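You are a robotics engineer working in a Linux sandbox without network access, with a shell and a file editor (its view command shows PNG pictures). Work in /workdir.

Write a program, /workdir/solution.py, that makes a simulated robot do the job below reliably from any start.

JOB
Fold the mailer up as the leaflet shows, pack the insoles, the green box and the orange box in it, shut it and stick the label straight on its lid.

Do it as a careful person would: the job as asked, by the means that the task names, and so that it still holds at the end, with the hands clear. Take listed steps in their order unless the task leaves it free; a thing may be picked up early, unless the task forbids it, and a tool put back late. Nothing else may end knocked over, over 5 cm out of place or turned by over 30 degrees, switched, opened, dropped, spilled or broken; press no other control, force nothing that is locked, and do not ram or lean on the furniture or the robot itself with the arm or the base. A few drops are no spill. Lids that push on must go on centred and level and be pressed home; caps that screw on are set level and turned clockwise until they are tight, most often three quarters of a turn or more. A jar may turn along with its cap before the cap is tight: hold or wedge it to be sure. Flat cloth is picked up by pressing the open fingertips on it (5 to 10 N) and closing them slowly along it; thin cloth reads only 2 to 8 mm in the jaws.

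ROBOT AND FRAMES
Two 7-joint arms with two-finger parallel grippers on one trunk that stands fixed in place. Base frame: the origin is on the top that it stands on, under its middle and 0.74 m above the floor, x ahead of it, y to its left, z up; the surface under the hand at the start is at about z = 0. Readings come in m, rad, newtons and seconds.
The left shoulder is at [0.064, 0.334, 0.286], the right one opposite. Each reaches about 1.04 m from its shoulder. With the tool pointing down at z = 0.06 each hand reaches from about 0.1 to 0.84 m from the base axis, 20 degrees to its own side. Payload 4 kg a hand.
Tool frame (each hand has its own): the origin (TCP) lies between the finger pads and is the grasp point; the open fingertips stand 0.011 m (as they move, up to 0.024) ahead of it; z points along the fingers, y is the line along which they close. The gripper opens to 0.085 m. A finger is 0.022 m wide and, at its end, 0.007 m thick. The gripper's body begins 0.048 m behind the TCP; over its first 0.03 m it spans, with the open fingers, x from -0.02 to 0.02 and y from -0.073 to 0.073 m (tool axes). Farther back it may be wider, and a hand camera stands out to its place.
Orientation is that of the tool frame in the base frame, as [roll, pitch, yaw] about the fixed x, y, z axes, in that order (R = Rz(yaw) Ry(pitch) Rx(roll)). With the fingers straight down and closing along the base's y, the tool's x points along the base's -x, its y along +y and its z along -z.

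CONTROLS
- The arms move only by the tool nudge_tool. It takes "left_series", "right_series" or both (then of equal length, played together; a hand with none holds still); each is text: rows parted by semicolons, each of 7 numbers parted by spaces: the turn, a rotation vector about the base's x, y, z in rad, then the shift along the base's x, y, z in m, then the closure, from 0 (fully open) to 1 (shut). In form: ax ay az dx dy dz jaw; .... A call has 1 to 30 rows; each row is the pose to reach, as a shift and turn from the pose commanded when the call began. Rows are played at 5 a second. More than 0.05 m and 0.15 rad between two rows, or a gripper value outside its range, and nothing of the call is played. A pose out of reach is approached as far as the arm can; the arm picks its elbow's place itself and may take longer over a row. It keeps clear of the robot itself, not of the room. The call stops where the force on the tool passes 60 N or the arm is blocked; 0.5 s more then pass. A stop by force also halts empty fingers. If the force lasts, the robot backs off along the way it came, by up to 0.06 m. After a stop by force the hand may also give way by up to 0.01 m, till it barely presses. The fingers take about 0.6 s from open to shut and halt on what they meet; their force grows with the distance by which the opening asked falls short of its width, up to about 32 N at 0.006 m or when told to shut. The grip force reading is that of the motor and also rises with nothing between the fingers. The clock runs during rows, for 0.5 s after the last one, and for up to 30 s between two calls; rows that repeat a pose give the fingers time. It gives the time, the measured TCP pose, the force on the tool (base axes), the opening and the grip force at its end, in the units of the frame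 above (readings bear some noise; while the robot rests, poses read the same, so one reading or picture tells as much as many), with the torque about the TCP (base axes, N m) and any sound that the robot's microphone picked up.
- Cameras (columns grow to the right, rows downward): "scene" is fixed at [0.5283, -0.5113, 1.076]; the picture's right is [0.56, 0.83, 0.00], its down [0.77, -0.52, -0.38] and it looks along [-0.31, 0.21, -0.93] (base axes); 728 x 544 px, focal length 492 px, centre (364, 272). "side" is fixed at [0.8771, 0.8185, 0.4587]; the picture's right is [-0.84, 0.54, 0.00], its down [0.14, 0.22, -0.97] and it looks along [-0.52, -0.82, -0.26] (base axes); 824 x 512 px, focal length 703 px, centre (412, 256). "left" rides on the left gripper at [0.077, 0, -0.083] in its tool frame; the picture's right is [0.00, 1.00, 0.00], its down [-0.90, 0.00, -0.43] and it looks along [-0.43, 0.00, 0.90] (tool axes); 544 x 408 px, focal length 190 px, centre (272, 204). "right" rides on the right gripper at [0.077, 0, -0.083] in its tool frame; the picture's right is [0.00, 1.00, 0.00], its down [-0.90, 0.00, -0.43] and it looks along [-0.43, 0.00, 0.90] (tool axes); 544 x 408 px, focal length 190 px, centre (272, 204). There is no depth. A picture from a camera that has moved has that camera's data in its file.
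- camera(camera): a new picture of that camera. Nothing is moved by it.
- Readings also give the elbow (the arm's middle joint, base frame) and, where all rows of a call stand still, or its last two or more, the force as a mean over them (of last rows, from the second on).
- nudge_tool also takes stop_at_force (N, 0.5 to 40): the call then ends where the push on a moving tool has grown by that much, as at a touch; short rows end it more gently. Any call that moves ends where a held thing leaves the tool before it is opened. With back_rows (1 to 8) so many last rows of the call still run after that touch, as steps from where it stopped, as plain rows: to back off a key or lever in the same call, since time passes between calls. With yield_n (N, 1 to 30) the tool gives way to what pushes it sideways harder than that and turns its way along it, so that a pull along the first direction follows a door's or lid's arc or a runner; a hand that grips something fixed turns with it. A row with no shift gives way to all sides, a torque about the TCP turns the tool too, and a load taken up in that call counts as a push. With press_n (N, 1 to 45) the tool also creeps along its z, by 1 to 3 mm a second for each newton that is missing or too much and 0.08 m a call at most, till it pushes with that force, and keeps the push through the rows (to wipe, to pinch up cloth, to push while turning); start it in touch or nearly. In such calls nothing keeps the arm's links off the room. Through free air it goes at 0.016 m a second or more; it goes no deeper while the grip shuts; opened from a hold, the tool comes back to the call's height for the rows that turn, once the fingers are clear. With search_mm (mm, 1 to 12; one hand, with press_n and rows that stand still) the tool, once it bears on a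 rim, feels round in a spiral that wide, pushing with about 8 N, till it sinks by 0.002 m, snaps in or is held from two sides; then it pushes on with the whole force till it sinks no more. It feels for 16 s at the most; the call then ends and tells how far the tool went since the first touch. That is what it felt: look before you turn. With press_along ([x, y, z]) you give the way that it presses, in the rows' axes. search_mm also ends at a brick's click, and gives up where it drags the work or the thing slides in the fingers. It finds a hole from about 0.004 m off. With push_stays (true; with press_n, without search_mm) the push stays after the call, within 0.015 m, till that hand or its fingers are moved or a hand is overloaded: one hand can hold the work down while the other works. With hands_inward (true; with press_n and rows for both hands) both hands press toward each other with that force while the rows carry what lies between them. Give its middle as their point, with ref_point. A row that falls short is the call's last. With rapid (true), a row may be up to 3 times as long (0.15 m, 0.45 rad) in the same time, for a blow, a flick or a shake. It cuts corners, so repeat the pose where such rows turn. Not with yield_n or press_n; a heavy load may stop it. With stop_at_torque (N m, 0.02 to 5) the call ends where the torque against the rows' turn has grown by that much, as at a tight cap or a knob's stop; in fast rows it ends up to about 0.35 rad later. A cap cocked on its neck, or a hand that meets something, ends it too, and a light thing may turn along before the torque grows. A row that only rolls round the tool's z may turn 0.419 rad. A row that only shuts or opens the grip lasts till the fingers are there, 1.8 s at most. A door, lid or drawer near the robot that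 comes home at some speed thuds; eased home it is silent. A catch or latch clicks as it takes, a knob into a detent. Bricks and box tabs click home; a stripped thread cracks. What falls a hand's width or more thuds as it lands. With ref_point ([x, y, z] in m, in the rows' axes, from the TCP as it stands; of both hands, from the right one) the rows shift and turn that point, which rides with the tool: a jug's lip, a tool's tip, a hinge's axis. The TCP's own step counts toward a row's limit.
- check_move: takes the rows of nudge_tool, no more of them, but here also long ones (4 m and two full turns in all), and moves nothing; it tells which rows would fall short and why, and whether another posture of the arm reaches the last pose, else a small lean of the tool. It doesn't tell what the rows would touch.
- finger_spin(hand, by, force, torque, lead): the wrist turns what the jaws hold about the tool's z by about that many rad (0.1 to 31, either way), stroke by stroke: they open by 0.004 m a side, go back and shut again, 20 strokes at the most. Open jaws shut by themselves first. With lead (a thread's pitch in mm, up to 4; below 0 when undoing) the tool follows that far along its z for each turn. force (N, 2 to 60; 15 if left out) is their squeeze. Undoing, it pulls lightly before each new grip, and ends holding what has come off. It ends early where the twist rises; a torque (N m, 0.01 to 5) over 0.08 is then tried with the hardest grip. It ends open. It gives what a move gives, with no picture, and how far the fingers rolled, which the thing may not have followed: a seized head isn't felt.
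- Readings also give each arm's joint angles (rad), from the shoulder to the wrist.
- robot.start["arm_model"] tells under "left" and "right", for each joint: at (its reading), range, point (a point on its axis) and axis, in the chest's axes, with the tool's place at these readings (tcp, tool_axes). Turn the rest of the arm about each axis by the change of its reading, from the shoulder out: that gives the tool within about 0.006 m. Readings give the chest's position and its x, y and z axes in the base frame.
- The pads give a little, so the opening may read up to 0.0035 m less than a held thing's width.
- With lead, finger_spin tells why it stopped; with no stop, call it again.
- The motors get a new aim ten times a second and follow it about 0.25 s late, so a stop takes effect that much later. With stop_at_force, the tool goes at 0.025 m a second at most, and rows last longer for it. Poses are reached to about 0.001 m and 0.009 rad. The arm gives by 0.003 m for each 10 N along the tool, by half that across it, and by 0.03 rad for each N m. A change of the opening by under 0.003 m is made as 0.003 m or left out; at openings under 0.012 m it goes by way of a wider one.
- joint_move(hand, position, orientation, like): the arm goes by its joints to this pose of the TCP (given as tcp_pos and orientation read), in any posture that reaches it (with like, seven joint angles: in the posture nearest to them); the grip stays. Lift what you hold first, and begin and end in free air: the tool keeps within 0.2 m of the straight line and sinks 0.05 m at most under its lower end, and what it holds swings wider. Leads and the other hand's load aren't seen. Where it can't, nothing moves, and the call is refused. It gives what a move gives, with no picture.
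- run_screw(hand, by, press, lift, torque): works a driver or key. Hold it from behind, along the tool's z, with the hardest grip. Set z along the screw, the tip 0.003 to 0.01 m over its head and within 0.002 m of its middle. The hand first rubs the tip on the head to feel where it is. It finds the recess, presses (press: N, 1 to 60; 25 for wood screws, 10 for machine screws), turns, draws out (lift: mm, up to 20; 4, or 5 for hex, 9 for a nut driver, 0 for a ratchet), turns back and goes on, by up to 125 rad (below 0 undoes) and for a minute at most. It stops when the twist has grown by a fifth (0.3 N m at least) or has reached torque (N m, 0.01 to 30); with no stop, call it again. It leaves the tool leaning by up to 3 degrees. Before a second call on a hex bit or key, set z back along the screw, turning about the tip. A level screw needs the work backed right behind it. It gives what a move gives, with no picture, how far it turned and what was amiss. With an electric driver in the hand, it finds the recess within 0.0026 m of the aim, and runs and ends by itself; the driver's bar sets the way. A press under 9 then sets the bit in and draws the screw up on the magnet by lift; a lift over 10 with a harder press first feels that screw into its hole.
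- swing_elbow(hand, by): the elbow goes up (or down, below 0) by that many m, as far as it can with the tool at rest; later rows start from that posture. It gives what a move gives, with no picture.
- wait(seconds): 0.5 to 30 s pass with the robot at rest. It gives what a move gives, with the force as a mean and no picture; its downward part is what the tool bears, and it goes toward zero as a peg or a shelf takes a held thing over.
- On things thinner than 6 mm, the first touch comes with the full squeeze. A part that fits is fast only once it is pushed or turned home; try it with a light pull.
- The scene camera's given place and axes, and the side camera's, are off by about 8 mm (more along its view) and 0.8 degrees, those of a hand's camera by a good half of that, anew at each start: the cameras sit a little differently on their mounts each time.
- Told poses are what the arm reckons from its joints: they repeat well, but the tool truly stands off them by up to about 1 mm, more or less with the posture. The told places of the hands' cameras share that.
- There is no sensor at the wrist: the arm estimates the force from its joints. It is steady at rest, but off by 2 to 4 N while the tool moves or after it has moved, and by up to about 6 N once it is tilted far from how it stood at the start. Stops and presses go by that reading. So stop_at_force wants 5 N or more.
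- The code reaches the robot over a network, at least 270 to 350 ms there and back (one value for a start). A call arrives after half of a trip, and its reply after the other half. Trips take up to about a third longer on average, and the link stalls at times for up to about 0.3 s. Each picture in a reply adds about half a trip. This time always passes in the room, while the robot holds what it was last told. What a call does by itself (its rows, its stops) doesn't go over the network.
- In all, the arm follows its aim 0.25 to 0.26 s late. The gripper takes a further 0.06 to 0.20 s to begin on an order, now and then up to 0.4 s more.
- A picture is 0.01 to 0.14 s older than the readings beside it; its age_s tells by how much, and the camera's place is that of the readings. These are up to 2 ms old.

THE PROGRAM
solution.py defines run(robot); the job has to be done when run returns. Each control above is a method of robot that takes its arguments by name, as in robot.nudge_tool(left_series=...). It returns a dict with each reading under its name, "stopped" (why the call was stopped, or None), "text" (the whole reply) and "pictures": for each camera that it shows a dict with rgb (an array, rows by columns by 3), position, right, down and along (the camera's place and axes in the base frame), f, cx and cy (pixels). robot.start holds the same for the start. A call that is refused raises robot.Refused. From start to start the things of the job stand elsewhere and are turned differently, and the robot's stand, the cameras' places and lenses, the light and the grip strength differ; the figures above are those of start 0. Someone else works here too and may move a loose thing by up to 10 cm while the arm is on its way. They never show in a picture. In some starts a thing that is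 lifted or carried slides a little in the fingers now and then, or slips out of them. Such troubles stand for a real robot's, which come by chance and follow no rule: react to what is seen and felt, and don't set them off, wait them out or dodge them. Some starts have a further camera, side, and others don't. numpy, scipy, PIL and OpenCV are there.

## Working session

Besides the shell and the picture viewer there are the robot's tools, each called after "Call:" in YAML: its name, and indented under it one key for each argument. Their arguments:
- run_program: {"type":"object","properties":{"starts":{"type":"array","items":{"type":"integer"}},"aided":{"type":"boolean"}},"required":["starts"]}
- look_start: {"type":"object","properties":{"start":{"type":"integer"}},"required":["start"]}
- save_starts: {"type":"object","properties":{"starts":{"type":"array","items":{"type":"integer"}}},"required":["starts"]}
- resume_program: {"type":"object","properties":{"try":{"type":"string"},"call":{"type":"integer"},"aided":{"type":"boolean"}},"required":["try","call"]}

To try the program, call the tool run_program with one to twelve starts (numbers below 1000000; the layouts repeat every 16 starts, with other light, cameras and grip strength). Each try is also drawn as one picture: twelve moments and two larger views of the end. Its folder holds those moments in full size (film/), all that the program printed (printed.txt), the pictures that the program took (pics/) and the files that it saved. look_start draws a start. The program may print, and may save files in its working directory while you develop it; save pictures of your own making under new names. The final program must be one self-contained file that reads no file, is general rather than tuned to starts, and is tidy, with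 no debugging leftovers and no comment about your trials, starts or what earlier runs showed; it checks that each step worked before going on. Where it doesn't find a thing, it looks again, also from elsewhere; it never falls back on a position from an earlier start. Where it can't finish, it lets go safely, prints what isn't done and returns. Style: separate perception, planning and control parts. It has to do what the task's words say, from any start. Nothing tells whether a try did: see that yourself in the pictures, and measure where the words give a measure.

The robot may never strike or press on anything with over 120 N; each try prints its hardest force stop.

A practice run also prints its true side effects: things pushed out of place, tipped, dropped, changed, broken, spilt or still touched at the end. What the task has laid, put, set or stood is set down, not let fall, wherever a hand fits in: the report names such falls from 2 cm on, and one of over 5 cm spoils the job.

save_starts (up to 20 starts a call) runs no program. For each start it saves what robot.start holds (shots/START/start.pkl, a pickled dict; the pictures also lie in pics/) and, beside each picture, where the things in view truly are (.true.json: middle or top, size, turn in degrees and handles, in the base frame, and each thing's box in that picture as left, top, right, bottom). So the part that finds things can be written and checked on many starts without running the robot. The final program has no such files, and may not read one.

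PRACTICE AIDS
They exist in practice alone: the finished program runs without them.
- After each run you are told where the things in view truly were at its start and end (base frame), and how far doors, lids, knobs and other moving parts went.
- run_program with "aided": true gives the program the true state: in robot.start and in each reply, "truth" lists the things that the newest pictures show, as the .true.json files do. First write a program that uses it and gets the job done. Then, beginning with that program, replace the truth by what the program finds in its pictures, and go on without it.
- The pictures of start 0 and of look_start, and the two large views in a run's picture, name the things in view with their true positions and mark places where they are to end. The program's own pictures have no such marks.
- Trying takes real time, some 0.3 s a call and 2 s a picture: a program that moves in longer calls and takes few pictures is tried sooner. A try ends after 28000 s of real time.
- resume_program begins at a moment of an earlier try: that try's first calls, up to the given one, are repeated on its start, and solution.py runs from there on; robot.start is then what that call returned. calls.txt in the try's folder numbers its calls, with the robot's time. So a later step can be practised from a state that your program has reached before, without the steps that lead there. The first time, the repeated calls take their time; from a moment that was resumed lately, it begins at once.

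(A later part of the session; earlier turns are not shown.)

```bash
cd /workdir && cat src/m_plans.py
```

```text
# ======================================================================================================
# Planning: the strokes, in the mailer's own frame
# ======================================================================================================
# A plan holds named ways, the shapes that the card goes through, and the points that bear on the bench.
# A crease keeps about 0.6 of its farthest bend, so each one is bent well past where it is to stay.

AROUND_TRUNK = 0.8  # how far an elbow swings forward to let its hand work behind the mailer
WALLS_UP = {"front": 85, "back": 85, "tuck": 22}
TRAY = {**WALLS_UP, **{(name, side): 90 for name in ("front ear", "back ear", "outer", "top", "inner")
                       for side in (1, -1)}}


def leading_corner(axes, direction):
    """From the middle of the shut fingertips to their edge that leads in a direction."""
    pull = direction @ axes[:, :2]
    return axes[:, :2] @ (np.where(abs(pull) > 0.02, np.sign(pull), 0) * PAD)


def pushing(hinge, out, radius, angle, axes):
    """Shut fingertips behind a panel that rises from the bench, touching it at a radius from its crease."""
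    ahead, along = swung(out, Z, angle + 90), np.cross(out, Z)
    corner = leading_corner(axes, ahead)
    return Pose(hinge + radius * swung(out, Z, angle) - ahead * CARD / 2 - corner + along * (along @ corner), axes)


def sweeping(hinge, out, inward, radius, angle, axes):
    """Shut fingers beside a flap that swings from out toward inward, at a radius from its crease."""
    ahead = swung(out, inward, angle + 90)
    standoff = CARD / 2 + leading_corner(axes, ahead) @ ahead
    return Pose(hinge + radius * swung(out, inward, angle) - ahead * standoff, axes)


def plan_lift(side, hinge, out, length, axes, press):
    """Raises a flat panel by its edge: a fingertip pushes the edge toward the crease and carries it up by
    friction, while the other hand presses the blank on the bench."""
    worker, holder = HAND_AT[side], HAND_AT[-side]
    foot = hinge + out * (leading_corner(axes, out) @ out) + Z * (leading_corner(axes, Z) @ Z - 0.001)

    def edge(beyond, angle=0):
        return Pose(foot + (length + beyond) * swung(out, Z, angle), axes)

    above = edge(0.008).shifted(0.03 * Z)
    arc = [edge(-0.0075, angle) for angle in range(0, 61, 5)]
    return SimpleNamespace(
        worker_comes=Way(worker, [above.at_height(0.12), above]),
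        holder_comes=Way(holder, [press.at_height(0.12), press.at_height(0.03)]),
        hold=Way(holder, [press]),
        lift=Way(worker, [above, edge(0.006).shifted(0.008 * Z), 0.03, edge(0.004), arc[0], 0.45 * length, *arc]),
        leave=Way(worker, [0.12, edge(0.023, 60)]),
        radial=swung(out, Z, 60), bearing=[press.tip])


def plans_front():
    """The ways to fold the front wall, the better ones first."""
    return [plan_front(side, x, lean, holder_lean)
            for lean, holder_lean, x, side in itertools.product((0, 10), (0, 8, 16), (22, 45), (-1, 1))]


def plan_front(side, x, lean, holder_lean):
    """Folds the front wall up."""
    plan = plan_lift(side, mm(-side * x, -49, 0), -Y, 0.060, leaning(0, -lean),
                     at(-side * (x - 2), 28, 3, leaning(-side * (35 + 0.6 * holder_lean), -holder_lean)))
    worker, x = HAND_AT[side], side * (47 - x)
    low, high = leaning(0, -20), leaning(side * 5, -35)

    def wall(angle, radius):
        return pushing(mm(x, -49, 1.5), -Y, radius / 1000, angle, high)

    plan.bend = Way(worker, [0.2, at(x, -135, 45, low), at(x, -130, 8, low), 0.08, at(x, -110, 10, low),
                             at(x, -95, 22, low), wall(60, 45), wall(90, 45), wall(115, 50), wall(128, 54),
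                             wall(135, 54), 0.05, wall(135, 54).shifted(mm(0, 2, -19))])
    plan.relax = Way(worker, [wall(120, 50), wall(90, 50), wall(70, 50), 0.2, at(x + side * 35, -130, 100, high)])
    return plan


def survey_stations(hands):
    """Pairs of poses to look at the bench from: one hand over its middle, the other over its own side."""
    middle = 1 if abs(hands["left"].tip[1]) < abs(hands["right"].tip[1]) else -1
    return [{HAND_AT[-side]: at(x, -side * (480 + y), 300, leaning(20, 0, X), 85),
             HAND_AT[side]: at(x, -side * (20 + y), 300, leaning(20, 0, X), 85)}
            for side, x, y in ((middle, 330, 0), (middle, 370, 90), (-middle, 330, 0))]


def aside(side):
    """Where a hand waits, clear of the mailer and with it in view."""
    return Way(HAND_AT[side], [at(side * 210, -80, 150, leaning(side * 20, -15), 85)])


def plan_drag(side, lean):
    """Pinches the standing front wall from above, to slide the mailer about."""
    grip = at(side * 40, -55, 38, leaning(side * lean, -7, -side * X), 40)
    return SimpleNamespace(
        comes=Way(HAND_AT[side], [grip.at_height(0.11)]),
        grip=Way(HAND_AT[side], [grip.at_height(0.09), 0.15, grip, grip.opened(0.02), *[grip.opened(0)] * 2]),
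        release=Way(HAND_AT[side], [grip, grip, grip, 0.2, grip.at_height(0.11)]))


def plan_tuck_lift():
    """Raises the tuck flap a little, so that a finger gets under the lid."""
    plan = plan_lift(1, mm(0, 205, 0), Y, 0.054, leaning(0, 0), at(0, 140, 3, leaning(0, -35)))
    plan.ready = Way("left", [at(30, 120, 120, leaning(0, 0))])
    plan.shapes, plan.swivel = [{"front": 85}], AROUND_TRUNK
    return plan


def plan_back():
    """Folds the back wall up, by a finger that starts under the tuck flap and ends on the wall itself."""
    axes, press = leaning(0, 0), at(-182, -10, 3, leaning(-22, -15))

    def flap(angle):
        radius = np.interp(angle, [1.5, 5.5, 16, 30, 45, 60, 140], [204, 202.5, 200, 197.5, 195, 194, 197])
        return Pose(mm(-30, 60, 0) + radius / 1000 * swung(Y, Z, angle), axes)

    def wall(angle, radius):
        return pushing(mm(-30, 49, 1.5), Y, radius / 1000, angle, axes)

    return SimpleNamespace(
        worker_comes=Way("left", [at(-30, 262, 60, axes)]),
        holder_comes=Way("right", [at(-60, 0, 40, leaning(-10, -20)), press.at_height(0.03)]),
        hold=Way("right", [press]),
        bend=Way("left", [at(-30, 272, 45, axes), at(-30, 272, 6, axes), 0.05, flap(1.5), flap(5.5), 0.1,
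                          *map(flap, (16, 30, 45, 60, 75, 90, 105, 120, 132, 143)),
                          0.15, wall(132, 160), wall(132, 54), wall(135, 54),
                          0.05, wall(135, 54).shifted(mm(0, -2, -26))]),
        relax=Way("left", [wall(132, 54), 0.2, wall(130, 160), *map(flap, (125, 110, 95, 85)), at(0, 100, 240, axes),
                           at(100, -100, 250, axes)]),
        shapes=[{"front": 85, "back": angle} for angle in (0, 30, 60)], bearing=[press.tip], swivel=AROUND_TRUNK)


def plan_side_lift(side):
    """Raises the end of a side's inner wall a little, so that a finger gets under that side."""
    press = at(side * 118, -5, 3, leaning(-side * 35, -12))
    plan = plan_lift(side, mm(side * 161, 0, 0), side * X, 0.061, leaning(0, -10 if side < 0 else 0), press)
    plan.holder_comes = Way(HAND_AT[-side], [press.at_height(0.09).shifted(mm(-side * 100, -30, 0)),
                                             press.at_height(0.03)])
    plan.shapes = [open_side(side)]
    return plan


def open_side(side):
    """The card's shape before a side is folded; side 1 comes first."""
    return {name: angle for name, angle in TRAY.items() if name in WALLS_UP or (side < 0 and name[1] > 0)}


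def plan_clamp(side):
    """Holds the mailer, and its front wall upright, by a deep pinch, while the other hand works at a side."""
    hand, grip = HAND_AT[-side], at(-side * 45, -49, 4, leaning(-side * 25, 0, -X))
    wide, loose = grip.shifted(-0.008 * Y).opened(0.056), grip.at_height(0.008).opened(0.03)
    return SimpleNamespace(
        comes=Way(hand, [wide.at_height(0.1)]),
        grip=Way(hand, [wide.at_height(0.09), wide.at_height(0.045), 0.05, *[grip.at_height(0.03).opened(0.013)] * 3,
                        0.04, grip.opened(0.013), grip, grip]),
        release=Way(hand, [loose, loose, loose, 0.2, loose.at_height(0.1)]),
        bearing=[grip.tip + 0.004 * Y])


def plan_ear(side, end):
    """Swings the ear of the back wall (end 1) or of the front wall (end -1) inward."""
    hand = HAND_AT[side]
    lean, low, farthest = (-24, 14, 166) if end > 0 else (0, 20, 168)
    way = [at(side * 130, end * y, 30, leaning(side * 47, lean)) for y in (90, 26)]
    for angle in (50, 75, 100, 120, farthest - 12, farthest):
        hinge = mm(side * 90, end * 49, np.interp(angle, [25, 90], [30, low]))
        axes = leaning(side * np.interp(angle, [25, 75], [45, 31]), lean)
        way.append(sweeping(hinge, side * X, -end * Y, 0.031, angle, axes))
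    return SimpleNamespace(
        comes=Way(hand, [at(side * 162, y, 80 if end > 0 else 55, leaning(side * 32, lean)) for y in (0, end * 90)]),
        bend=Way(hand, way),
        relax=Way(hand, [0.15, *way[-2:-5:-1], at(side * 125, end * 15, 28, way[3].axes),
                         at(side * 155, 0, 55, way[2].axes)]))


def plan_roll(side):
    """Raises a side's outer wall and rolls its inner wall over the ears, till the tab clicks into the floor."""
    hand, behind = HAND_AT[side], leaning(side * 20, -18)

    def inner_finger(x, z, lean, gap=0):
        axes = leaning(side * lean, -10)
        outward = axes[:, 1] * np.sign(side * axes[0, 1])
        return Pose(mm(side * x, -3, z) + outward * gap / 2000, axes, gap / 1000)

    def under(*stations):
        return [inner_finger(*vec(96, -1) + radius * swung(X, Y, angle)[:2], 35) for angle, radius in stations]

    def straddle(gap, *stations):
        return [inner_finger(*station, gap) for station in stations]

    return SimpleNamespace(
        looks=Way(hand, [at(side * 150, -10, 95, leaning(side * 25, -10), 85)]),
        goes_behind=Way(hand, [at(side * 165, 10, 122, behind), at(side * 160, 100, 122, behind),
                               at(side * 120, 100, 122, behind)]),
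        right_back=Way(hand, [at(side * 120, 85, 122, behind), 0.04, *[at(side * 120, 56, 122, behind)] * 2,
                              at(side * 120, 70, 122, behind), 0.15, at(side * 165, 75, 122, behind),
                              at(side * 170, 10, 115, behind)]),
        comes=Way(hand, straddle(0, (243, 60, 35), (238, 8, 35))),
        raise_wall=Way(hand, [0.09, *under((3, 116), (11, 111), (26, 109), (45, 108), (62, 108), (78, 108)),
                              0.15, *under((60, 108), (40, 106), (30, 98), *[(32, 79)] * 3),
                              0.08, *under((50, 78), (70, 78), (85, 78), (96, 78))]),
        curl=Way(hand, [0.03, inner_finger(100, 80, 35), *straddle(
            22, *[(100, 80, 35)] * 5, (88, 75.5, 35), (81.5, 74, 33), (75.7, 68.8, 25), (73, 60.7, 12),
            (73, 51, 3), (73, 45, -2), (74, 40, -10)), inner_finger(71, 32, -12, 28)]),
        pinch=Way(hand, [0.03, *straddle(0, *[(86, 31, -12)] * 3, (86.5, 31.5, -9), (87, 32, -6), (88, 32.5, -3),
                                         (88.5, 33, 0))]),
        rock_out=Way(hand, [0.03, *straddle(0, (89, 33.5, 3), (89, 34, 6), (88.5, 34.5, 9), (88, 35, 12))]),
        rock_in=Way(hand, [0.03, *straddle(0, (89.5, 33, 0), (90.5, 32, -4), (91.5, 31, -8), (92.5, 30, -12),
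                                           (93, 29.5, -14), (93.5, 29, -16))]),
        release=Way(hand, [*[inner_finger(93.5, 29, -16).opened(0.04)] * 3,
                           at(side * 89.5, -3, 122, leaning(0, -10), 40)]),
        shapes=[open_side(side)], bearing=[mm(side * 90, -10, 0)])


def up_lid(angle):
    """The direction from the lid's crease along a lid that is bent forward by an angle from upright."""
    return swung(Z, -Y, angle)


def on_lid(x, radius, angle, inside=0):
    """A point of the lid, or so many mm off its inner face."""
    return mm(x, 49, 62.5) + (radius * up_lid(angle) + inside * up_lid(angle + 90)) / 1000


def plan_open_lid():
    """Bends the lid back, out of the way of the hand that packs."""
    axes = leaning(-20, -40)
    way = [Pose(on_lid(-65, 80, angle, 9), axes) for angle in (0, -20, -40, -62)]
    return SimpleNamespace(
        comes=Way("right", [Pose(on_lid(-65, 80, 0, 30), axes)]),
        bend=Way("right", way),
        relax=Way("right", [*way[-2::-1], Pose(on_lid(-90, 100, 0, 40), axes)]))


def plan_packing():
    """The room that packing takes over the mailer."""
    return SimpleNamespace(
        lower=Way("right", [at(x, 0, z, leaning(0, 0, X), 60) for x in (-20, 20) for z in (35, 100)]),
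        shapes=[{**TRAY, "lid": -25}])


def plan_transfer(arm, goods, seen, mailer):
    """The poses, in the base frame, in which one of the goods is taken and then stands on the mailer's floor.
    The hand leans along the thing as little as its reach allows."""
    foot = min((0, BOARD, BOARD + GOODS_HEIGHT), key=lambda level: abs(level + GOODS_HEIGHT - seen.top))
    options = []
    for camera, lean, flip in itertools.product((X, -X), range(-40, 41, 5), (0, np.pi)):
        axes = leaning(lean, 0, camera)
        grip = Pose(vec(goods.grip, 0, 0.005 + 0.4 * abs(axes[2, 0]) * PAD[0]), axes, goods.width)
        take, put = seen.place.carry([grip.shifted(foot * Z)])[0], mailer.moved(0, 0, flip).carry([grip])[0]
        nearest = min(norm(arm.reach(pose)) for pose in (take, take.shifted(0.05 * Z), put.shifted(0.03 * Z)))
        rolls = vec(arm.roll(take), arm.roll(put))
        strain = max(0, WRIST_RANGE[0] + 0.005 - nearest) * 1000 + max(0, abs(rolls).max() - 2.7) * 100
        options.append((strain + abs(lean) / 10 + 0.3 * (abs(rolls[0]) + np.ptp(rolls)), take, put))
    return min(options, key=lambda option: option[0])[1:]


def plan_wall_grip(side):
    """Holds the tray by a side wall."""
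    hand, grip = HAND_AT[side], at(side * 89.5, -14, 40, leaning(0, -35), 36)
    return SimpleNamespace(
        comes=Way(hand, [grip.shifted(mm(0, -30, 60))]),
        grip=Way(hand, [grip.shifted(0.035 * Z), grip, grip.opened(0.02), *[grip.opened(0)] * 2]),
        release=Way(hand, [grip, grip, grip, grip.shifted(mm(0, -10, 45))]))


def plan_tuck(lid, tuck):
    """Creases the tuck flap: pinches its end and rolls the wrist."""
    def flap(lid, tuck, gap=0, x=-55):
        along = up_lid(lid + tuck)
        return Pose(on_lid(x, 95, lid) + 0.041 * along, pointing(X, -along), gap / 1000)

    return SimpleNamespace(
        comes=Way("right", [flap(lid, tuck, 85, -160)]),
        grip=Way("right", [0.15, flap(lid, tuck, 70, -145), flap(lid, tuck, 70), *[flap(lid, tuck)] * 2]),
        bend=Way("right", [flap(-20, 30), flap(-12, 50), flap(-5, 70), *[flap(0, a) for a in (90, 110, 125, 138)]]),
        relax=Way("right", [flap(0, 120), flap(0, 100), flap(0, 82)]),
        release=Way("right", [*[flap(0, 82, 30)] * 3, 0.2, flap(0, 82, 30, -165)]),
        shapes=[{**TRAY, "lid": -25}])


def plan_wing(side, lid=-8):
    """Swings one of the lid's wings inward."""
    hand, axes = HAND_AT[side], pointing(vec(-side, 0.45, -0.25), -Y)

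    def beside(x, inside):
        return Pose(on_lid(side * x, 52, lid, inside), axes)

    def wing(angle, give=0):
        return sweeping(on_lid(side * 82, 52, lid + give), side * X, up_lid(lid + give + 90), 0.040, angle, axes)

    return SimpleNamespace(
        comes=Way(hand, [beside(175, 30)]),
        bend=Way(hand, [0.2, beside(160, -35), 0.1, beside(120, -35), wing(0), wing(30, 5), wing(60, 5), wing(90),
                        wing(120), wing(145, -4), wing(160, -6), wing(172, -4)]),
        relax=Way(hand, [0.15, wing(150), wing(120), wing(90), beside(160, 60)]),
        shapes=[TRAY])


def plan_shut():
    """Shuts the lid with one finger on it, while the other bends the tuck flap in behind the front wall."""
    press = at(-99, -10, 61, leaning(-21, -12, -X))

    def straddle(lid, tuck, on_flap, radius=None, loose=0):
        back = on_lid(25, radius or 95 - on_flap, lid, -1.5)
        front = on_lid(25, 95, lid) + (on_flap * up_lid(lid + tuck) - 1.5 * up_lid(lid + tuck + 90)) / 1000
        across = unit(back - front)
        front = front - across * loose / 1000
        return Pose((back + front) / 2, pointing(np.cross(across, X), -X), norm(back - front))

    def top(lid):
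        return Pose(on_lid(25, 72, lid, -1.5) - 0.025 * Y, leaning(0, 0, -X), 0.05)

    first = straddle(35, 75, 42, 65)
    return SimpleNamespace(
        holder_comes=Way("right", [press.shifted(mm(-40, -30, 50)), press.shifted(0.025 * Z)]),
        hold=Way("right", [press]),
        worker_comes=Way("left", [at(150, -50, 200, leaning(30, -25), 85)]),
        ready=Way("left", [at(60, 40, 215, first.axes, 85)]),
        catch=Way("left", [0.2, *[at(25, 50, z, first.axes, 85) for z in (200, 175)], 0.1,
                           at(25, 30, 140, first.axes, 85), at(25, 10, 132, first.axes, 85),
                           straddle(35, 75, 42, 65, loose=20)]),
        guide=Way("left", [0.04, first, straddle(38, 90, 40, 65), straddle(42, 103, 36, 65), straddle(45, 112, 32, 65),
                           *[straddle(lid, 113, 30) for lid in (52, 58, 63)], straddle(70, 110, 28),
                           *[straddle(70, 110, 28, loose=25)] * 3]),
        press_home=Way("left", [0.04, *map(top, (76, 84, 90, 96, 96))]),
        leave=Way("left", [top(90).shifted(0.07 * Z).opened(FULL_GAP)]),
        looks=Way("right", [at(-150, 0, 130, leaning(-20, -10, -X), 85)]),
        shapes=[TRAY], bearing=[mm(-90, -10, 0)])


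def label_grip(side):
    """How the fingers hold the free label, in its frame."""
    fingers = swung(Y, -side * X, 25)
    return at(side * 39, -23, 0, pointing(fingers, -side * X))


def plan_peel(side):
    """Takes the label by a free corner and peels it off lengthwise; in the label's frame."""
    level = label_grip(side)
    grip = level.turned(turn(level.axes[:, 0], side * rad(22)), level.tip).at_height(FEEDER_HEIGHT + 0.0035)

    def peeled(angle, up_to):
        return grip.turned(turn(Y, -side * rad(angle)), vec(side * up_to / 1000, 0, FEEDER_HEIGHT))

    ajar = grip.opened(0.03)
    way = [peeled(*station) for station in ((15, 20), (30, 17), (40, 10), (45, 0), (45, -17), (45, -35), (45, -60))]
    return SimpleNamespace(
        side=side,
        ready=Way("left", [at(side * 30, -20, 160, leaning(0, -30, -side * X), 85)]),
        comes=Way("left", [ajar.backed(0.05).shifted(0.03 * Z)]),
        grip=Way("left", [ajar.backed(0.025), 0.05, ajar, grip.opened(0.015), grip, grip]),
        peel=Way("left", [0.025, *way, 0.1, way[-1].shifted(0.03 * Z)]))


def plan_stick(grip):
    """Lays the label, held in a grip, on the lid, far edge first; the other hand pins it and dabs it all over."""
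    axes, side = leaning(-15, -8), np.sign(grip.tip[0])
    sloping = turn(Y, side * rad(6)) @ turn(X, -rad(28)) @ grip.axes

    def held(slope, lift=0):
        far_edge = vec(grip.tip[0], LABEL[1] / 2, 0)
        return Pose(far_edge + mm(0, 0, 63 + lift) - norm(far_edge - grip.tip) * swung(Y, -Z, slope), sloping)

    def dab(x, y):
        return [0.1, at(x, y, 78, axes), 0.03, *[at(x, y, 63.5, axes)] * 2]

    laid = held(11.5)
    loose = laid.shifted(0.005 * sloping[:, 1] * np.sign(sloping[2, 1])).opened(0.01)
    return SimpleNamespace(
        comes=Way("left", [held(28, 60).shifted(mm(60, -30, 0)), held(28, 25)]),
        other_looks=Way("right", [at(-70, 35, 130, axes, 85)]),
        lay=Way("left", [held(28, 15), 0.02, held(28), held(18), laid]),
        pin=Way("right", [at(-30, 22, 110, axes), *dab(-15, 20)]),
        release=Way("left", [*[loose] * 5, 0.02, loose.shifted(mm(side * 10, -25, 0)), 0.1, loose.shifted(mm(60, -70, 40))]),
        dab=Way("right", [at(-15, 20, 78, axes)] + [pose for y in (22, 0, -22) for x in (-30, 5, 40)
                                                    for pose in (*dab(x, y), 0.1, at(x, y, 78, axes))]),
        inspect=Way("right", [at(-15, 45, 135, axes, 85)]))


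def choose_places(room):
    """Where the mailer is to lie for each stage. The handy places are where the arms' joints are most at ease."""
    def folding(side):
        return [plan_clamp(side), plan_ear(side, 1), plan_ear(side, -1), plan_roll(side)]

    stages = {
        "back": ((0.28, -0.16, 90), [plan_tuck_lift(), plan_back()]),
        ("lift", 1): ((0.28, -0.16, 90), [plan_side_lift(1), plan_clamp(1)]),
        ("roll", 1): ((0.28, -0.16, 90), folding(1)),
        ("lift", -1): ((0.255, -0.12, 103), [plan_clamp(1), plan_side_lift(-1), plan_clamp(-1)]),
        ("roll", -1): ((0.255, -0.12, 103), [*folding(-1), plan_open_lid()]),
        "pack": ((0.255, -0.16, 92), [plan_clamp(-1), plan_packing(), plan_wall_grip(1)]),
        ("wing", -1): ((0.255, -0.15, 112), [plan_wall_grip(1), plan_tuck(-24, 23), plan_wing(-1)]),
        ("wing", 1): ((0.255, -0.18, 88), [plan_wall_grip(1), plan_wall_grip(-1), plan_wing(1)]),
        "shut": ((0.25, -0.15, 108), [plan_wall_grip(-1), plan_shut(), plan_stick(label_grip(1))]),
    }
    return {name: room.best_place(plans, Place(x, y, rad(yaw))) for name, ((x, y, yaw), plans) in stages.items()}
```

```bash
cd /workdir && cat src/a_geom.py src/b_model.py src/c_edges.py src/d_mount.py
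```

```text
"""Folds the mailer, packs the goods in it, shuts it and sticks the label on its lid.

The parts: geometry, models of the things, perception, planning, control.
Lengths are in metres and angles in radians, except in mm(), at(), leaning() and the fold angles,
which take millimetres and degrees.
"""
import contextlib
import copy
import itertools
import re
from collections import namedtuple
from functools import partial
from types import SimpleNamespace

import cv2
import numpy as np
from scipy import ndimage, optimize
from scipy.spatial.transform import Rotation

# ======================================================================================================
# Geometry
# ======================================================================================================

HANDS = ("left", "right")
HAND_AT = {1: "left", -1: "right"}
X, Y, Z = np.eye(3)
rad, deg = np.radians, np.degrees


class Trouble(Exception):
    """A step did not work."""


def vec(*values):
    return np.array(values, float)


def mm(*values):
    return vec(*values) / 1000


def norm(v):
    return np.linalg.norm(v, axis=-1)


def unit(v):
    return v / np.maximum(norm(v), 1e-12)[..., None]


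def wrap(angle, period=2 * np.pi):
    return (angle + period / 2) % period - period / 2


def swung(start, toward, degrees):
    """A direction turned from one unit vector toward another that is square to it."""
    return start * np.cos(rad(degrees)) + toward * np.sin(rad(degrees))


def turn(axis, angle):
    """The matrix of a turn about a unit axis."""
    x, y, z = axis
    k = np.array([[0, -z, y], [z, 0, -x], [-y, x, 0]])
    return np.eye(3) + np.sin(angle) * k + (1 - np.cos(angle)) * k @ k


def turn_by(vector):
    return turn(unit(vector), norm(vector))


def turn_between(start, end):
    return Rotation.from_matrix(end @ start.T).as_rotvec()


class Place:
    """Where a thing lies on the bench: its middle and its turn about the vertical."""

    def __init__(self, x, y, yaw):
        self.origin = vec(x, y, 0)
        self.yaw = wrap(yaw)
        self.axes = turn(Z, yaw)

    def to_base(self, points):
        return points @ self.axes.T + self.origin

    def to_own(self, points):
        return (points - self.origin) @ self.axes

    def moved(self, x, y, yaw):
        """The place after a shift along its own axes and a turn."""
        return Place(*self.to_base(vec(x, y, 0))[:2], self.yaw + yaw)

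    def distance(self, other):
        """About how far the points of a hand-sized thing lie apart at the two places."""
        return norm(self.origin - other.origin) + 0.1 * abs(wrap(self.yaw - other.yaw))

    def carry(self, poses):
        """Poses that are given in the thing's own frame, in the base frame; numbers among them stay."""
        return [Pose(self.to_base(p.tip), self.axes @ p.axes, p.gap) if isinstance(p, Pose) else p for p in poses]

    def own_pose(self, pose):
        return Pose(self.to_own(pose.tip), self.axes.T @ pose.axes, pose.gap)


def finger_reach(gap):
    """How far the fingertips stand ahead of the TCP: they swing on links."""
    return np.sqrt(0.0575 ** 2 - (max(gap, 0) / 2 - 0.0057) ** 2) - 0.0332


class Pose:
    """A hand: the point between its fingertips, its tool axes (columns) and its opening."""

    def __init__(self, tip, axes, gap=0.0):
        self.tip, self.axes, self.gap = tip, axes, gap

    @classmethod
    def from_tcp(cls, tcp, axes, gap):
        return cls(tcp + axes[:, 2] * finger_reach(gap), axes, gap)

    @property
    def tcp(self):
        return self.tip - self.axes[:, 2] * finger_reach(self.gap)

    def shifted(self, by):
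        return Pose(self.tip + by, self.axes, self.gap)

    def backed(self, distance):
        return self.shifted(-distance * self.axes[:, 2])

    def at_height(self, z):
        return self.shifted((z - self.tip[2]) * Z)

    def opened(self, gap):
        """Another opening, with the fingertips kept at their depth."""
        return Pose(self.tip, self.axes, gap)

    def squeezing(self):
        """Told to shut on something as wide as the opening, so that the hand stays where it is."""
        return Pose.from_tcp(self.tcp, self.axes, 0)

    def turned(self, rotation, pivot):
        return Pose(pivot + rotation @ (self.tip - pivot), rotation @ self.axes, self.gap)

    def toward(self, end, share):
        swing = turn_by(share * turn_between(self.axes, end.axes))
        return Pose(self.tip + share * (end.tip - self.tip), swing @ self.axes,
                    self.gap + share * (end.gap - self.gap))


def at(x, y, z, axes, gap=0):
    return Pose(mm(x, y, z), axes, gap / 1000)


def pointing(fingers, camera):
    """Tool axes with the fingers along a direction and the camera on the given side."""
    z = unit(fingers)
    x = unit(camera - z * (camera @ z))
    return np.column_stack([x, np.cross(z, x), z])


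def leaning(toward_x, toward_y, camera=-Y):
    """Tool axes with the fingers down and the wrist leaning by so many degrees toward x and y."""
    return pointing(-vec(np.tan(rad(toward_x)), np.tan(rad(toward_y)), 1), camera)


# ======================================================================================================
# Models of the things
# ======================================================================================================

FULL_GAP = 0.085
PAD = mm(11, 7.5)  # half the width of a fingertip, and its thickness
CARD = 0.003
RIM = 0.0635  # the height of the folded mailer

# The mailer's own frame: the origin lies under the middle of its floor, y points to the lid, x to side 1.
# A panel hangs on its parent by a crease; hinge is that crease's point nearest to the origin.
# All in mm on the flat blank.
Panel = namedtuple("Panel", "parent hinge outline")


def both_sides(*half):
    return [(-x, y) for x, y in half[::-1]] + list(half)


def both_ends(*half):
    return [(x, -y) for x, y in half] + list(half[::-1])


def mailer_panels():
    panels = {
        "floor": Panel(None, (0, 0), both_sides((93, -49), (93, 49))),
        "front": Panel("floor", (0, -49), both_sides((4, -100), (9, -104), (10.5, -110), (90, -110), (90, -49))),
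        "back": Panel("floor", (0, 49), both_sides((90, 110), (90, 49))),
        "lid": Panel("back", (0, 110), both_sides((82.5, 205), (82.5, 110))),
        "tuck": Panel("lid", (0, 205), both_sides((57, 259), (71, 253), (77, 239), (77, 205))),
    }
    ear = [(90, 52.5), (130.5, 52.5), (134.5, 56.5), (134.5, 91.5), (109, 107), (90, 107)]
    for side in (1, -1):
        for name, parent, hinge, outline in (
                ("front ear", "front", 90, [(x, -y) for x, y in ear]),
                ("back ear", "back", 90, ear),
                ("wing", "lid", 82.5, [(82.5, 112), (100, 118), (118, 131), (133.5, 152), (133.5, 180), (82.5, 198)]),
                ("outer", "floor", 93, both_ends((93, 50), (154, 50))),
                ("top", ("outer", side), 154, both_ends((154, 46.5), (161, 46.5))),
                ("inner", ("top", side), 161, both_ends((161, 46.5), (220, 44), (220, 9.5), (222, 9.5)))):
            panels[name, side] = Panel(parent, (side * hinge, 0), [(side * x, y) for x, y in outline])
    return panels


PANELS = mailer_panels()
SLOTS = [both_ends((side * 84, 11), (side * 88.5, 11)) for side in (1, -1)]


def folded(folds):
    """For each panel its turn and shift from the flat blank, with the creases bent by the given degrees."""
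    frames = {}
    for name, panel in PANELS.items():
        axes, shift = frames[name] = frames.get(panel.parent, (np.eye(3), np.zeros(3)))
        if folds.get(name):
            x, y = panel.hinge
            bent = axes @ turn((np.sign(y), -np.sign(x), 0), rad(folds[name]))
            frames[name] = bent, shift + (axes - bent) @ (x / 1000, y / 1000, CARD / 2)
    return frames


def panel_corners(folds):
    """For each panel its corners, halfway through the card, in the mailer's frame."""
    frames = folded(folds)
    return {name: np.array([mm(x, y, 0) + CARD / 2 * Z for x, y in panel.outline]) @ frames[name][0].T + frames[name][1]
            for name, panel in PANELS.items()}


# grip: where along its length the thing is taken; free: the opening that lets it go.
Goods = namedtuple("Goods", "name length width grip free")
GOODS = (Goods("insoles", 0.139, 0.050, -0.018, 0.051),
         Goods("green box", 0.075, 0.054, 0.0, 0.059),
         Goods("orange box", 0.070, 0.046, 0.0, 0.052))
GOODS_HEIGHT = 0.016
INSOLE_ENDS = ([(-30, 22), (-52, 23), (-65, 16), (-70, 5), (-65, -6), (-52, -13), (-30, -14.5)],
               [(10, 22), (35, 25.5), (55, 20), (66, 11), (70, 0), (65, -12), (50, -22), (30, -26), (10, -24)])
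BOARD = 0.009

# The label's own frame: x along its length, y toward its feeder.
LABEL = mm(100, 66)
FEEDER_HEIGHT = 0.0755


GRIPPER_BALLS = 9


def hand_balls(pose):
    """Balls (x, y, z, radius) that together cover a hand: first its gripper, then its wrist and camera."""
    half = 1000 * pose.gap / 2
    balls = [(0, side * y, -back, radius) for side in (1, -1)
             for y, back, radius in ((half + 2, 10, 12), (half + 8, 30, 15), (half + 12, 52, 23), (45, 88, 26))]
    balls += [(0, 0, -back, 46) for back in (110, 150, 200, 250, 300, 335)]
    balls += [(-30, 0, -130, 28), (75, 0, -128, 30), (55, 0, -185, 45)]
    balls = np.array(balls) / 1000
    return np.column_stack([balls[:, :3] @ pose.axes.T + pose.tip, balls[:, 3]])


# ======================================================================================================
# Perception: fitting the edges of a model to pictures
# ======================================================================================================
# A model's edges are cut into pieces. A piece is four points: its two ends, a point a little outside of
# its middle, and its middle moved to one face of the card (the middle itself on an edge without depth).
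# A model is a function from its parameters to an array of pieces.

PROFILE_STEP = 0.5  # pixels
PROFILE_MARGIN = 7


class View:
    """A picture and its camera; the columns of axes are the picture's right, its down and the line of sight."""

    def __init__(self, picture, position=None, axes=None, balls=()):
        self.rgb = np.asarray(picture["rgb"], np.float32)
        self.focal, self.centre = picture["f"], vec(picture["cx"], picture["cy"]) - 0.5
        self.position = vec(*picture["position"]) if position is None else position
        self.axes = np.transpose([picture[name] for name in ("right", "down", "along")]) if axes is None else axes
        self.balls = np.reshape(balls, (-1, 4))
        self.middling = np.median(brightness(self.rgb[::4, ::4]))

    def project(self, points):
        seen = (points - self.position) @ self.axes
        return self.centre + self.focal * seen[..., :2] / np.maximum(seen[..., 2:], 1e-4)

    def colours(self, pixels):
        """The colours at a grid of pixels."""
        pixels = np.clip(pixels, -9999, 9999).astype(np.float32)
        return cv2.remap(self.rgb, pixels, None, cv2.INTER_LINEAR, borderMode=cv2.BORDER_REPLICATE)

    def tones(self, colours):
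        """The logarithms of some colours, counted from the picture's middling brightness."""
        return np.log(colours + 4) - self.middling

    def shows(self, points):
        """Which points are inside the picture and not behind a hand."""
        pixels = self.project(points)
        inside = np.all((pixels > 1) & (pixels < vec(*self.rgb.shape[1::-1]) - 2), axis=-1)
        rays, balls = points - self.position, self.balls[:, :3] - self.position
        along = unit(rays) @ balls.T
        behind = (norm(balls) ** 2 - along ** 2 < self.balls[:, 3] ** 2) & (0 < along) & (along < norm(rays)[..., None])
        return inside & ~behind.any(axis=-1)


def brightness(rgb):
    return np.log(rgb.mean(axis=-1) + 6)


def redness(rgb):
    """A tint that is higher on the card than on the bench, in the light and in the shade."""
    return np.log(rgb + 4) @ np.float32([1, -1.4, 0.4])


def outline_pieces(corners, depth=0.0, longest=0.016):
    """The pieces round a level polygon, which lies halfway through something of the given depth."""
    ahead = np.roll(corners, -1, axis=0)
    up = Z * np.sign(np.cross(corners, ahead)[:, 2].sum())
    pieces = []
    for start, end in zip(corners, ahead):
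        stops = np.linspace(start, end, int(np.ceil(norm(end - start) / longest)) + 1)
        for a, b in itertools.pairwise(stops):
            middle = (a + b) / 2
            pieces.append([a, b, middle + 0.001 * np.cross(unit(b - a), up), middle + depth / 2 * Z])
    return np.array(pieces)


def step_in(tones, blur, floor):
    """How clearly a tone steps up at each place along some profiles, from -1 to 1.
    Slopes, such as soft shadows, do not count, and steps under floor count little."""
    blur /= PROFILE_STEP
    rise = ndimage.gaussian_filter1d(tones, blur, order=1, mode="nearest") * blur * np.sqrt(2 * np.pi)
    up, down = (ndimage.white_tophat(np.maximum(way, 0), size=(1, int(6 * blur) | 1)) for way in (rise, -rise))
    rise = up - down
    return rise / np.hypot(ndimage.maximum_filter1d(abs(rise), int(6 * blur) | 1), floor)


def beyond(steps, pixels):
    """Some profiles' values so many pixels farther out."""
    places = np.arange(steps.shape[1]) + np.rint(pixels[:, None] / PROFILE_STEP).astype(int)
    return np.take_along_axis(steps, np.clip(places, 0, steps.shape[1] - 1), axis=1)


class Profiles:
    """What some views show across the pieces of a model: for each piece and each shift of it, a score."""

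    def __init__(self, fit, values, free, reach):
        pieces = fit.model(values)
        nudged = [fit.model(values + 0.01 * fit.spreads * (np.arange(len(values)) == k)) for k in free]
        middles = np.array([each[:, :2].mean(axis=1) for each in (pieces, *nudged)])
        shifts = np.arange(-reach - PROFILE_MARGIN, reach + PROFILE_MARGIN + PROFILE_STEP / 2, PROFILE_STEP)
        parts = []
        for view in fit.views:
            index = np.flatnonzero(view.shows(pieces[:, :2]).all(axis=1) & fit.unhidden(values, pieces, view))
            index = index[norm(np.diff(view.project(pieces[index, :2]), axis=1)[:, 0]) > 3]
            if len(index):
                colours, normals, widths, lengths = self.sample(view, pieces[index], shifts)
                pixels = view.project(middles[:, index])
                slopes = ((pixels[1:] - pixels[0]) * normals).sum(axis=-1).T / 0.01
                scale = view.focal / norm(middles[0, index] - view.position) / 1000
                parts.append((fit.evidence(colours, widths), slopes, scale,
                              np.sqrt(np.minimum(lengths / 20, 1)), index))
        if not parts:
            parts = [(np.zeros((0, len(shifts))), np.zeros((0, len(free))), *np.zeros((3, 0), int))]
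        # slopes: pixels for one spread of each free parameter; scale: pixels for a millimetre
        scores, self.slopes, self.scale, self.weights, self.index = map(np.concatenate, zip(*parts))
        inner = abs(shifts) <= reach
        self.shifts, self.scores = shifts[inner], scores[:, inner]

    @staticmethod
    def sample(view, pieces, shifts):
        """The mean colours along each piece, outward from the rim of the face that is seen;
        also, in the picture, that outward direction, the width of the cut face and the piece's length."""
        middle = pieces[:, :2].mean(axis=1)
        outward, up, eye = pieces[:, 2] - middle, pieces[:, 3] - middle, view.position - middle
        up = up * np.sign((up * eye).sum(axis=1, keepdims=True))
        cut_seen = (outward * eye).sum(axis=1, keepdims=True) > 0
        a, b, outside, under = view.project(np.array([pieces[:, 0], pieces[:, 1], middle + outward - up * cut_seen,
                                                      middle - 2 * up]) + up)
        normals = unit(b - a)[:, ::-1] * [1, -1]
        normals *= np.sign(((outside - a) * normals).sum(axis=1, keepdims=True))
        across = shifts[:, None] * normals[:, None]
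        colours = np.mean([view.colours(point[:, None] + across) for point in np.linspace(a, b, 12)[1:-1]], axis=0)
        return colours, normals, np.maximum(((under - a) * normals).sum(axis=1), 0), norm(b - a)

    def total(self, changes):
        """The score for each of some changes of the free parameters, counted in their spreads."""
        places = np.rint((changes @ self.slopes.T - self.shifts[0]) / PROFILE_STEP).astype(int)
        within = (places >= 0) & (places < len(self.shifts))
        return (self.scores[np.arange(len(self.scores)), places * within] * within) @ self.weights


class Fit:
    """Finds the parameters with which a model's edges lie on what the views show.
    expected and spreads tell what is known beforehand; a parameter without spread is fixed."""

    def __init__(self, views, model, evidence, expected, spreads, unhidden=lambda *_: True):
        self.views, self.model, self.evidence, self.unhidden = views, model, evidence, unhidden
        self.expected, self.spreads = vec(*expected), vec(*spreads)
        self.values, self.doubts = self.expected.copy(), self.spreads.copy()
        self.score = self.support = 0

    def strain(self, values):
        return (values - self.expected) / np.maximum(self.spreads, 1e-9)

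    def search(self, free, cells, steps, reach, span=2.5):
        """Tries a grid of values for some parameters, span spreads each way, and returns them best first.
        The pictures are read anew for each of so many cells; each cell is searched in so many steps."""
        def grid(count):
            return np.array(list(itertools.product((2 * np.arange(count) + 1) / count - 1, repeat=len(free))))

        changes, options = span / cells * grid(steps), []
        for cell in span * grid(cells):
            values = self.values.copy()
            values[free] += cell * self.spreads[free]
            scores = Profiles(self, values, free, reach).total(changes)
            scores = scores - 0.25 * norm(self.strain(values)[free] + changes) ** 2
            values[free] += changes[scores.argmax()] * self.spreads[free]
            options.append((scores.max(), values))
        options = [values for _, values in sorted(options, key=lambda option: -option[0])]
        self.values = options[0].copy()
        return options

    def begun_at(self, values):
        fit = copy.copy(self)
        fit.values, fit.doubts = values.copy(), self.doubts.copy()
        return fit

    def refine(self, roughness=0.7, sharpness=1.0):
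        """Draws each piece to the best edge near it, by least squares.
        roughness is the model's own error in mm; sharpness below 1 trusts the edges more."""
        free = np.flatnonzero(self.spreads)
        for windows in ((3, 2.5, 2, 1.5), (2, 1.5, 1.2), (1.5, 1.2, 1, 1)):
            seen, change = Profiles(self, self.values, free, 7), np.zeros(len(free))
            error = np.hypot(0.6, roughness * seen.scale)
            for window in windows:
                misses = seen.shifts - (seen.slopes @ change)[:, None]
                near = np.exp(-0.5 * (misses / (window * error[:, None])) ** 2)
                rated = seen.scores * near ** 0.2
                best = np.arange(len(misses)), rated.argmax(axis=1)
                summit = np.exp(12 * rated) * (abs(misses - misses[best][:, None]) < 1.1)
                sure = np.maximum(seen.scores[best], 0) * near[best]
                pull = seen.slopes.T * sure * seen.weights / (sharpness * error) ** 2
                stiffness = pull @ seen.slopes + np.eye(len(free))
                force = pull @ ((summit * misses).sum(axis=1) / summit.sum(axis=1))
                change += np.linalg.solve(stiffness, force - self.strain(self.values)[free] - change)
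            self.values[free] += change * self.spreads[free]
        self.doubts[free] = self.spreads[free] * np.sqrt(np.diag(np.linalg.inv(stiffness)))
        self.score = seen.total(change) - 0.25 * norm(self.strain(self.values)) ** 2
        self.support = sure @ seen.weights / (seen.weights.sum() + 2)
        self.seen, self.misses, self.sure = seen, misses[best], sure


# ======================================================================================================
# Perception: where the hand cameras sit
# ======================================================================================================

# Straight stretches of one half of the open gripper's outline, as its camera sees it: mm in the tool frame.
GRIPPER_OUTLINE = np.reshape([
    (14.1, -69.5, -58.4, 14.0, -71.8, -42.0), (9.2, -65.6, -34.9, 9.3, -59.6, -32.8),
    (9.0, -54.4, -21.7, 9.0, -54.3, -3.7), (11.7, -47.8, 6.9, 11.4, -41.9, 6.9),
    (9.1, -41.0, 7.4, -9.9, -42.3, 9.7), (-8.4, -41.6, 7.9, -8.4, -41.5, -23.7),
    (18.6, -29.5, -48.9, 18.6, -25.3, -53.9), (12.3, -13.2, -49.4, 12.2, -7.6, -49.4),
    (12.4, -5.6, -50.0, 12.4, -0.3, -51.4), (19.2, -29.6, -66.5, 19.1, -38.2, -56.4),
    (-8.2, -59.8, -40.7, -10.0, -58.9, -56.8)], (-1, 2, 3)) / 1000


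def find_mount(pictures, pose):
    """A hand camera's position and axes in the tool frame, from the open gripper in some of its pictures.
    The last picture was taken at the given pose."""
    told = View(pictures[-1])
    position, axes = (told.position - pose.tcp) @ pose.axes, pose.axes.T @ told.axes
    ends = np.concatenate([GRIPPER_OUTLINE, GRIPPER_OUTLINE[:, ::-1] * [1, -1, 1]])
    pieces = np.array([(a, b, (a + b) / 2 + 0.001 * unit(np.cross(b - a, a - position)), (a + b) / 2) for a, b in ends])
    fit = Fit([View(picture, position, axes) for picture in pictures],
              lambda values: (pieces - position - values[:3]) @ turn_by(values[3:]) + position,
              lambda colours, _: step_in(brightness(colours), 1.0, 0.25), np.zeros(6), [0.0065] * 3 + [0.005] * 3)
    fit.search([0, 1, 2], 3, 17, 45)
    fit.refine(roughness=0, sharpness=0.3)
    return position + fit.values[:3], turn_by(fit.values[3:]) @ axes
```

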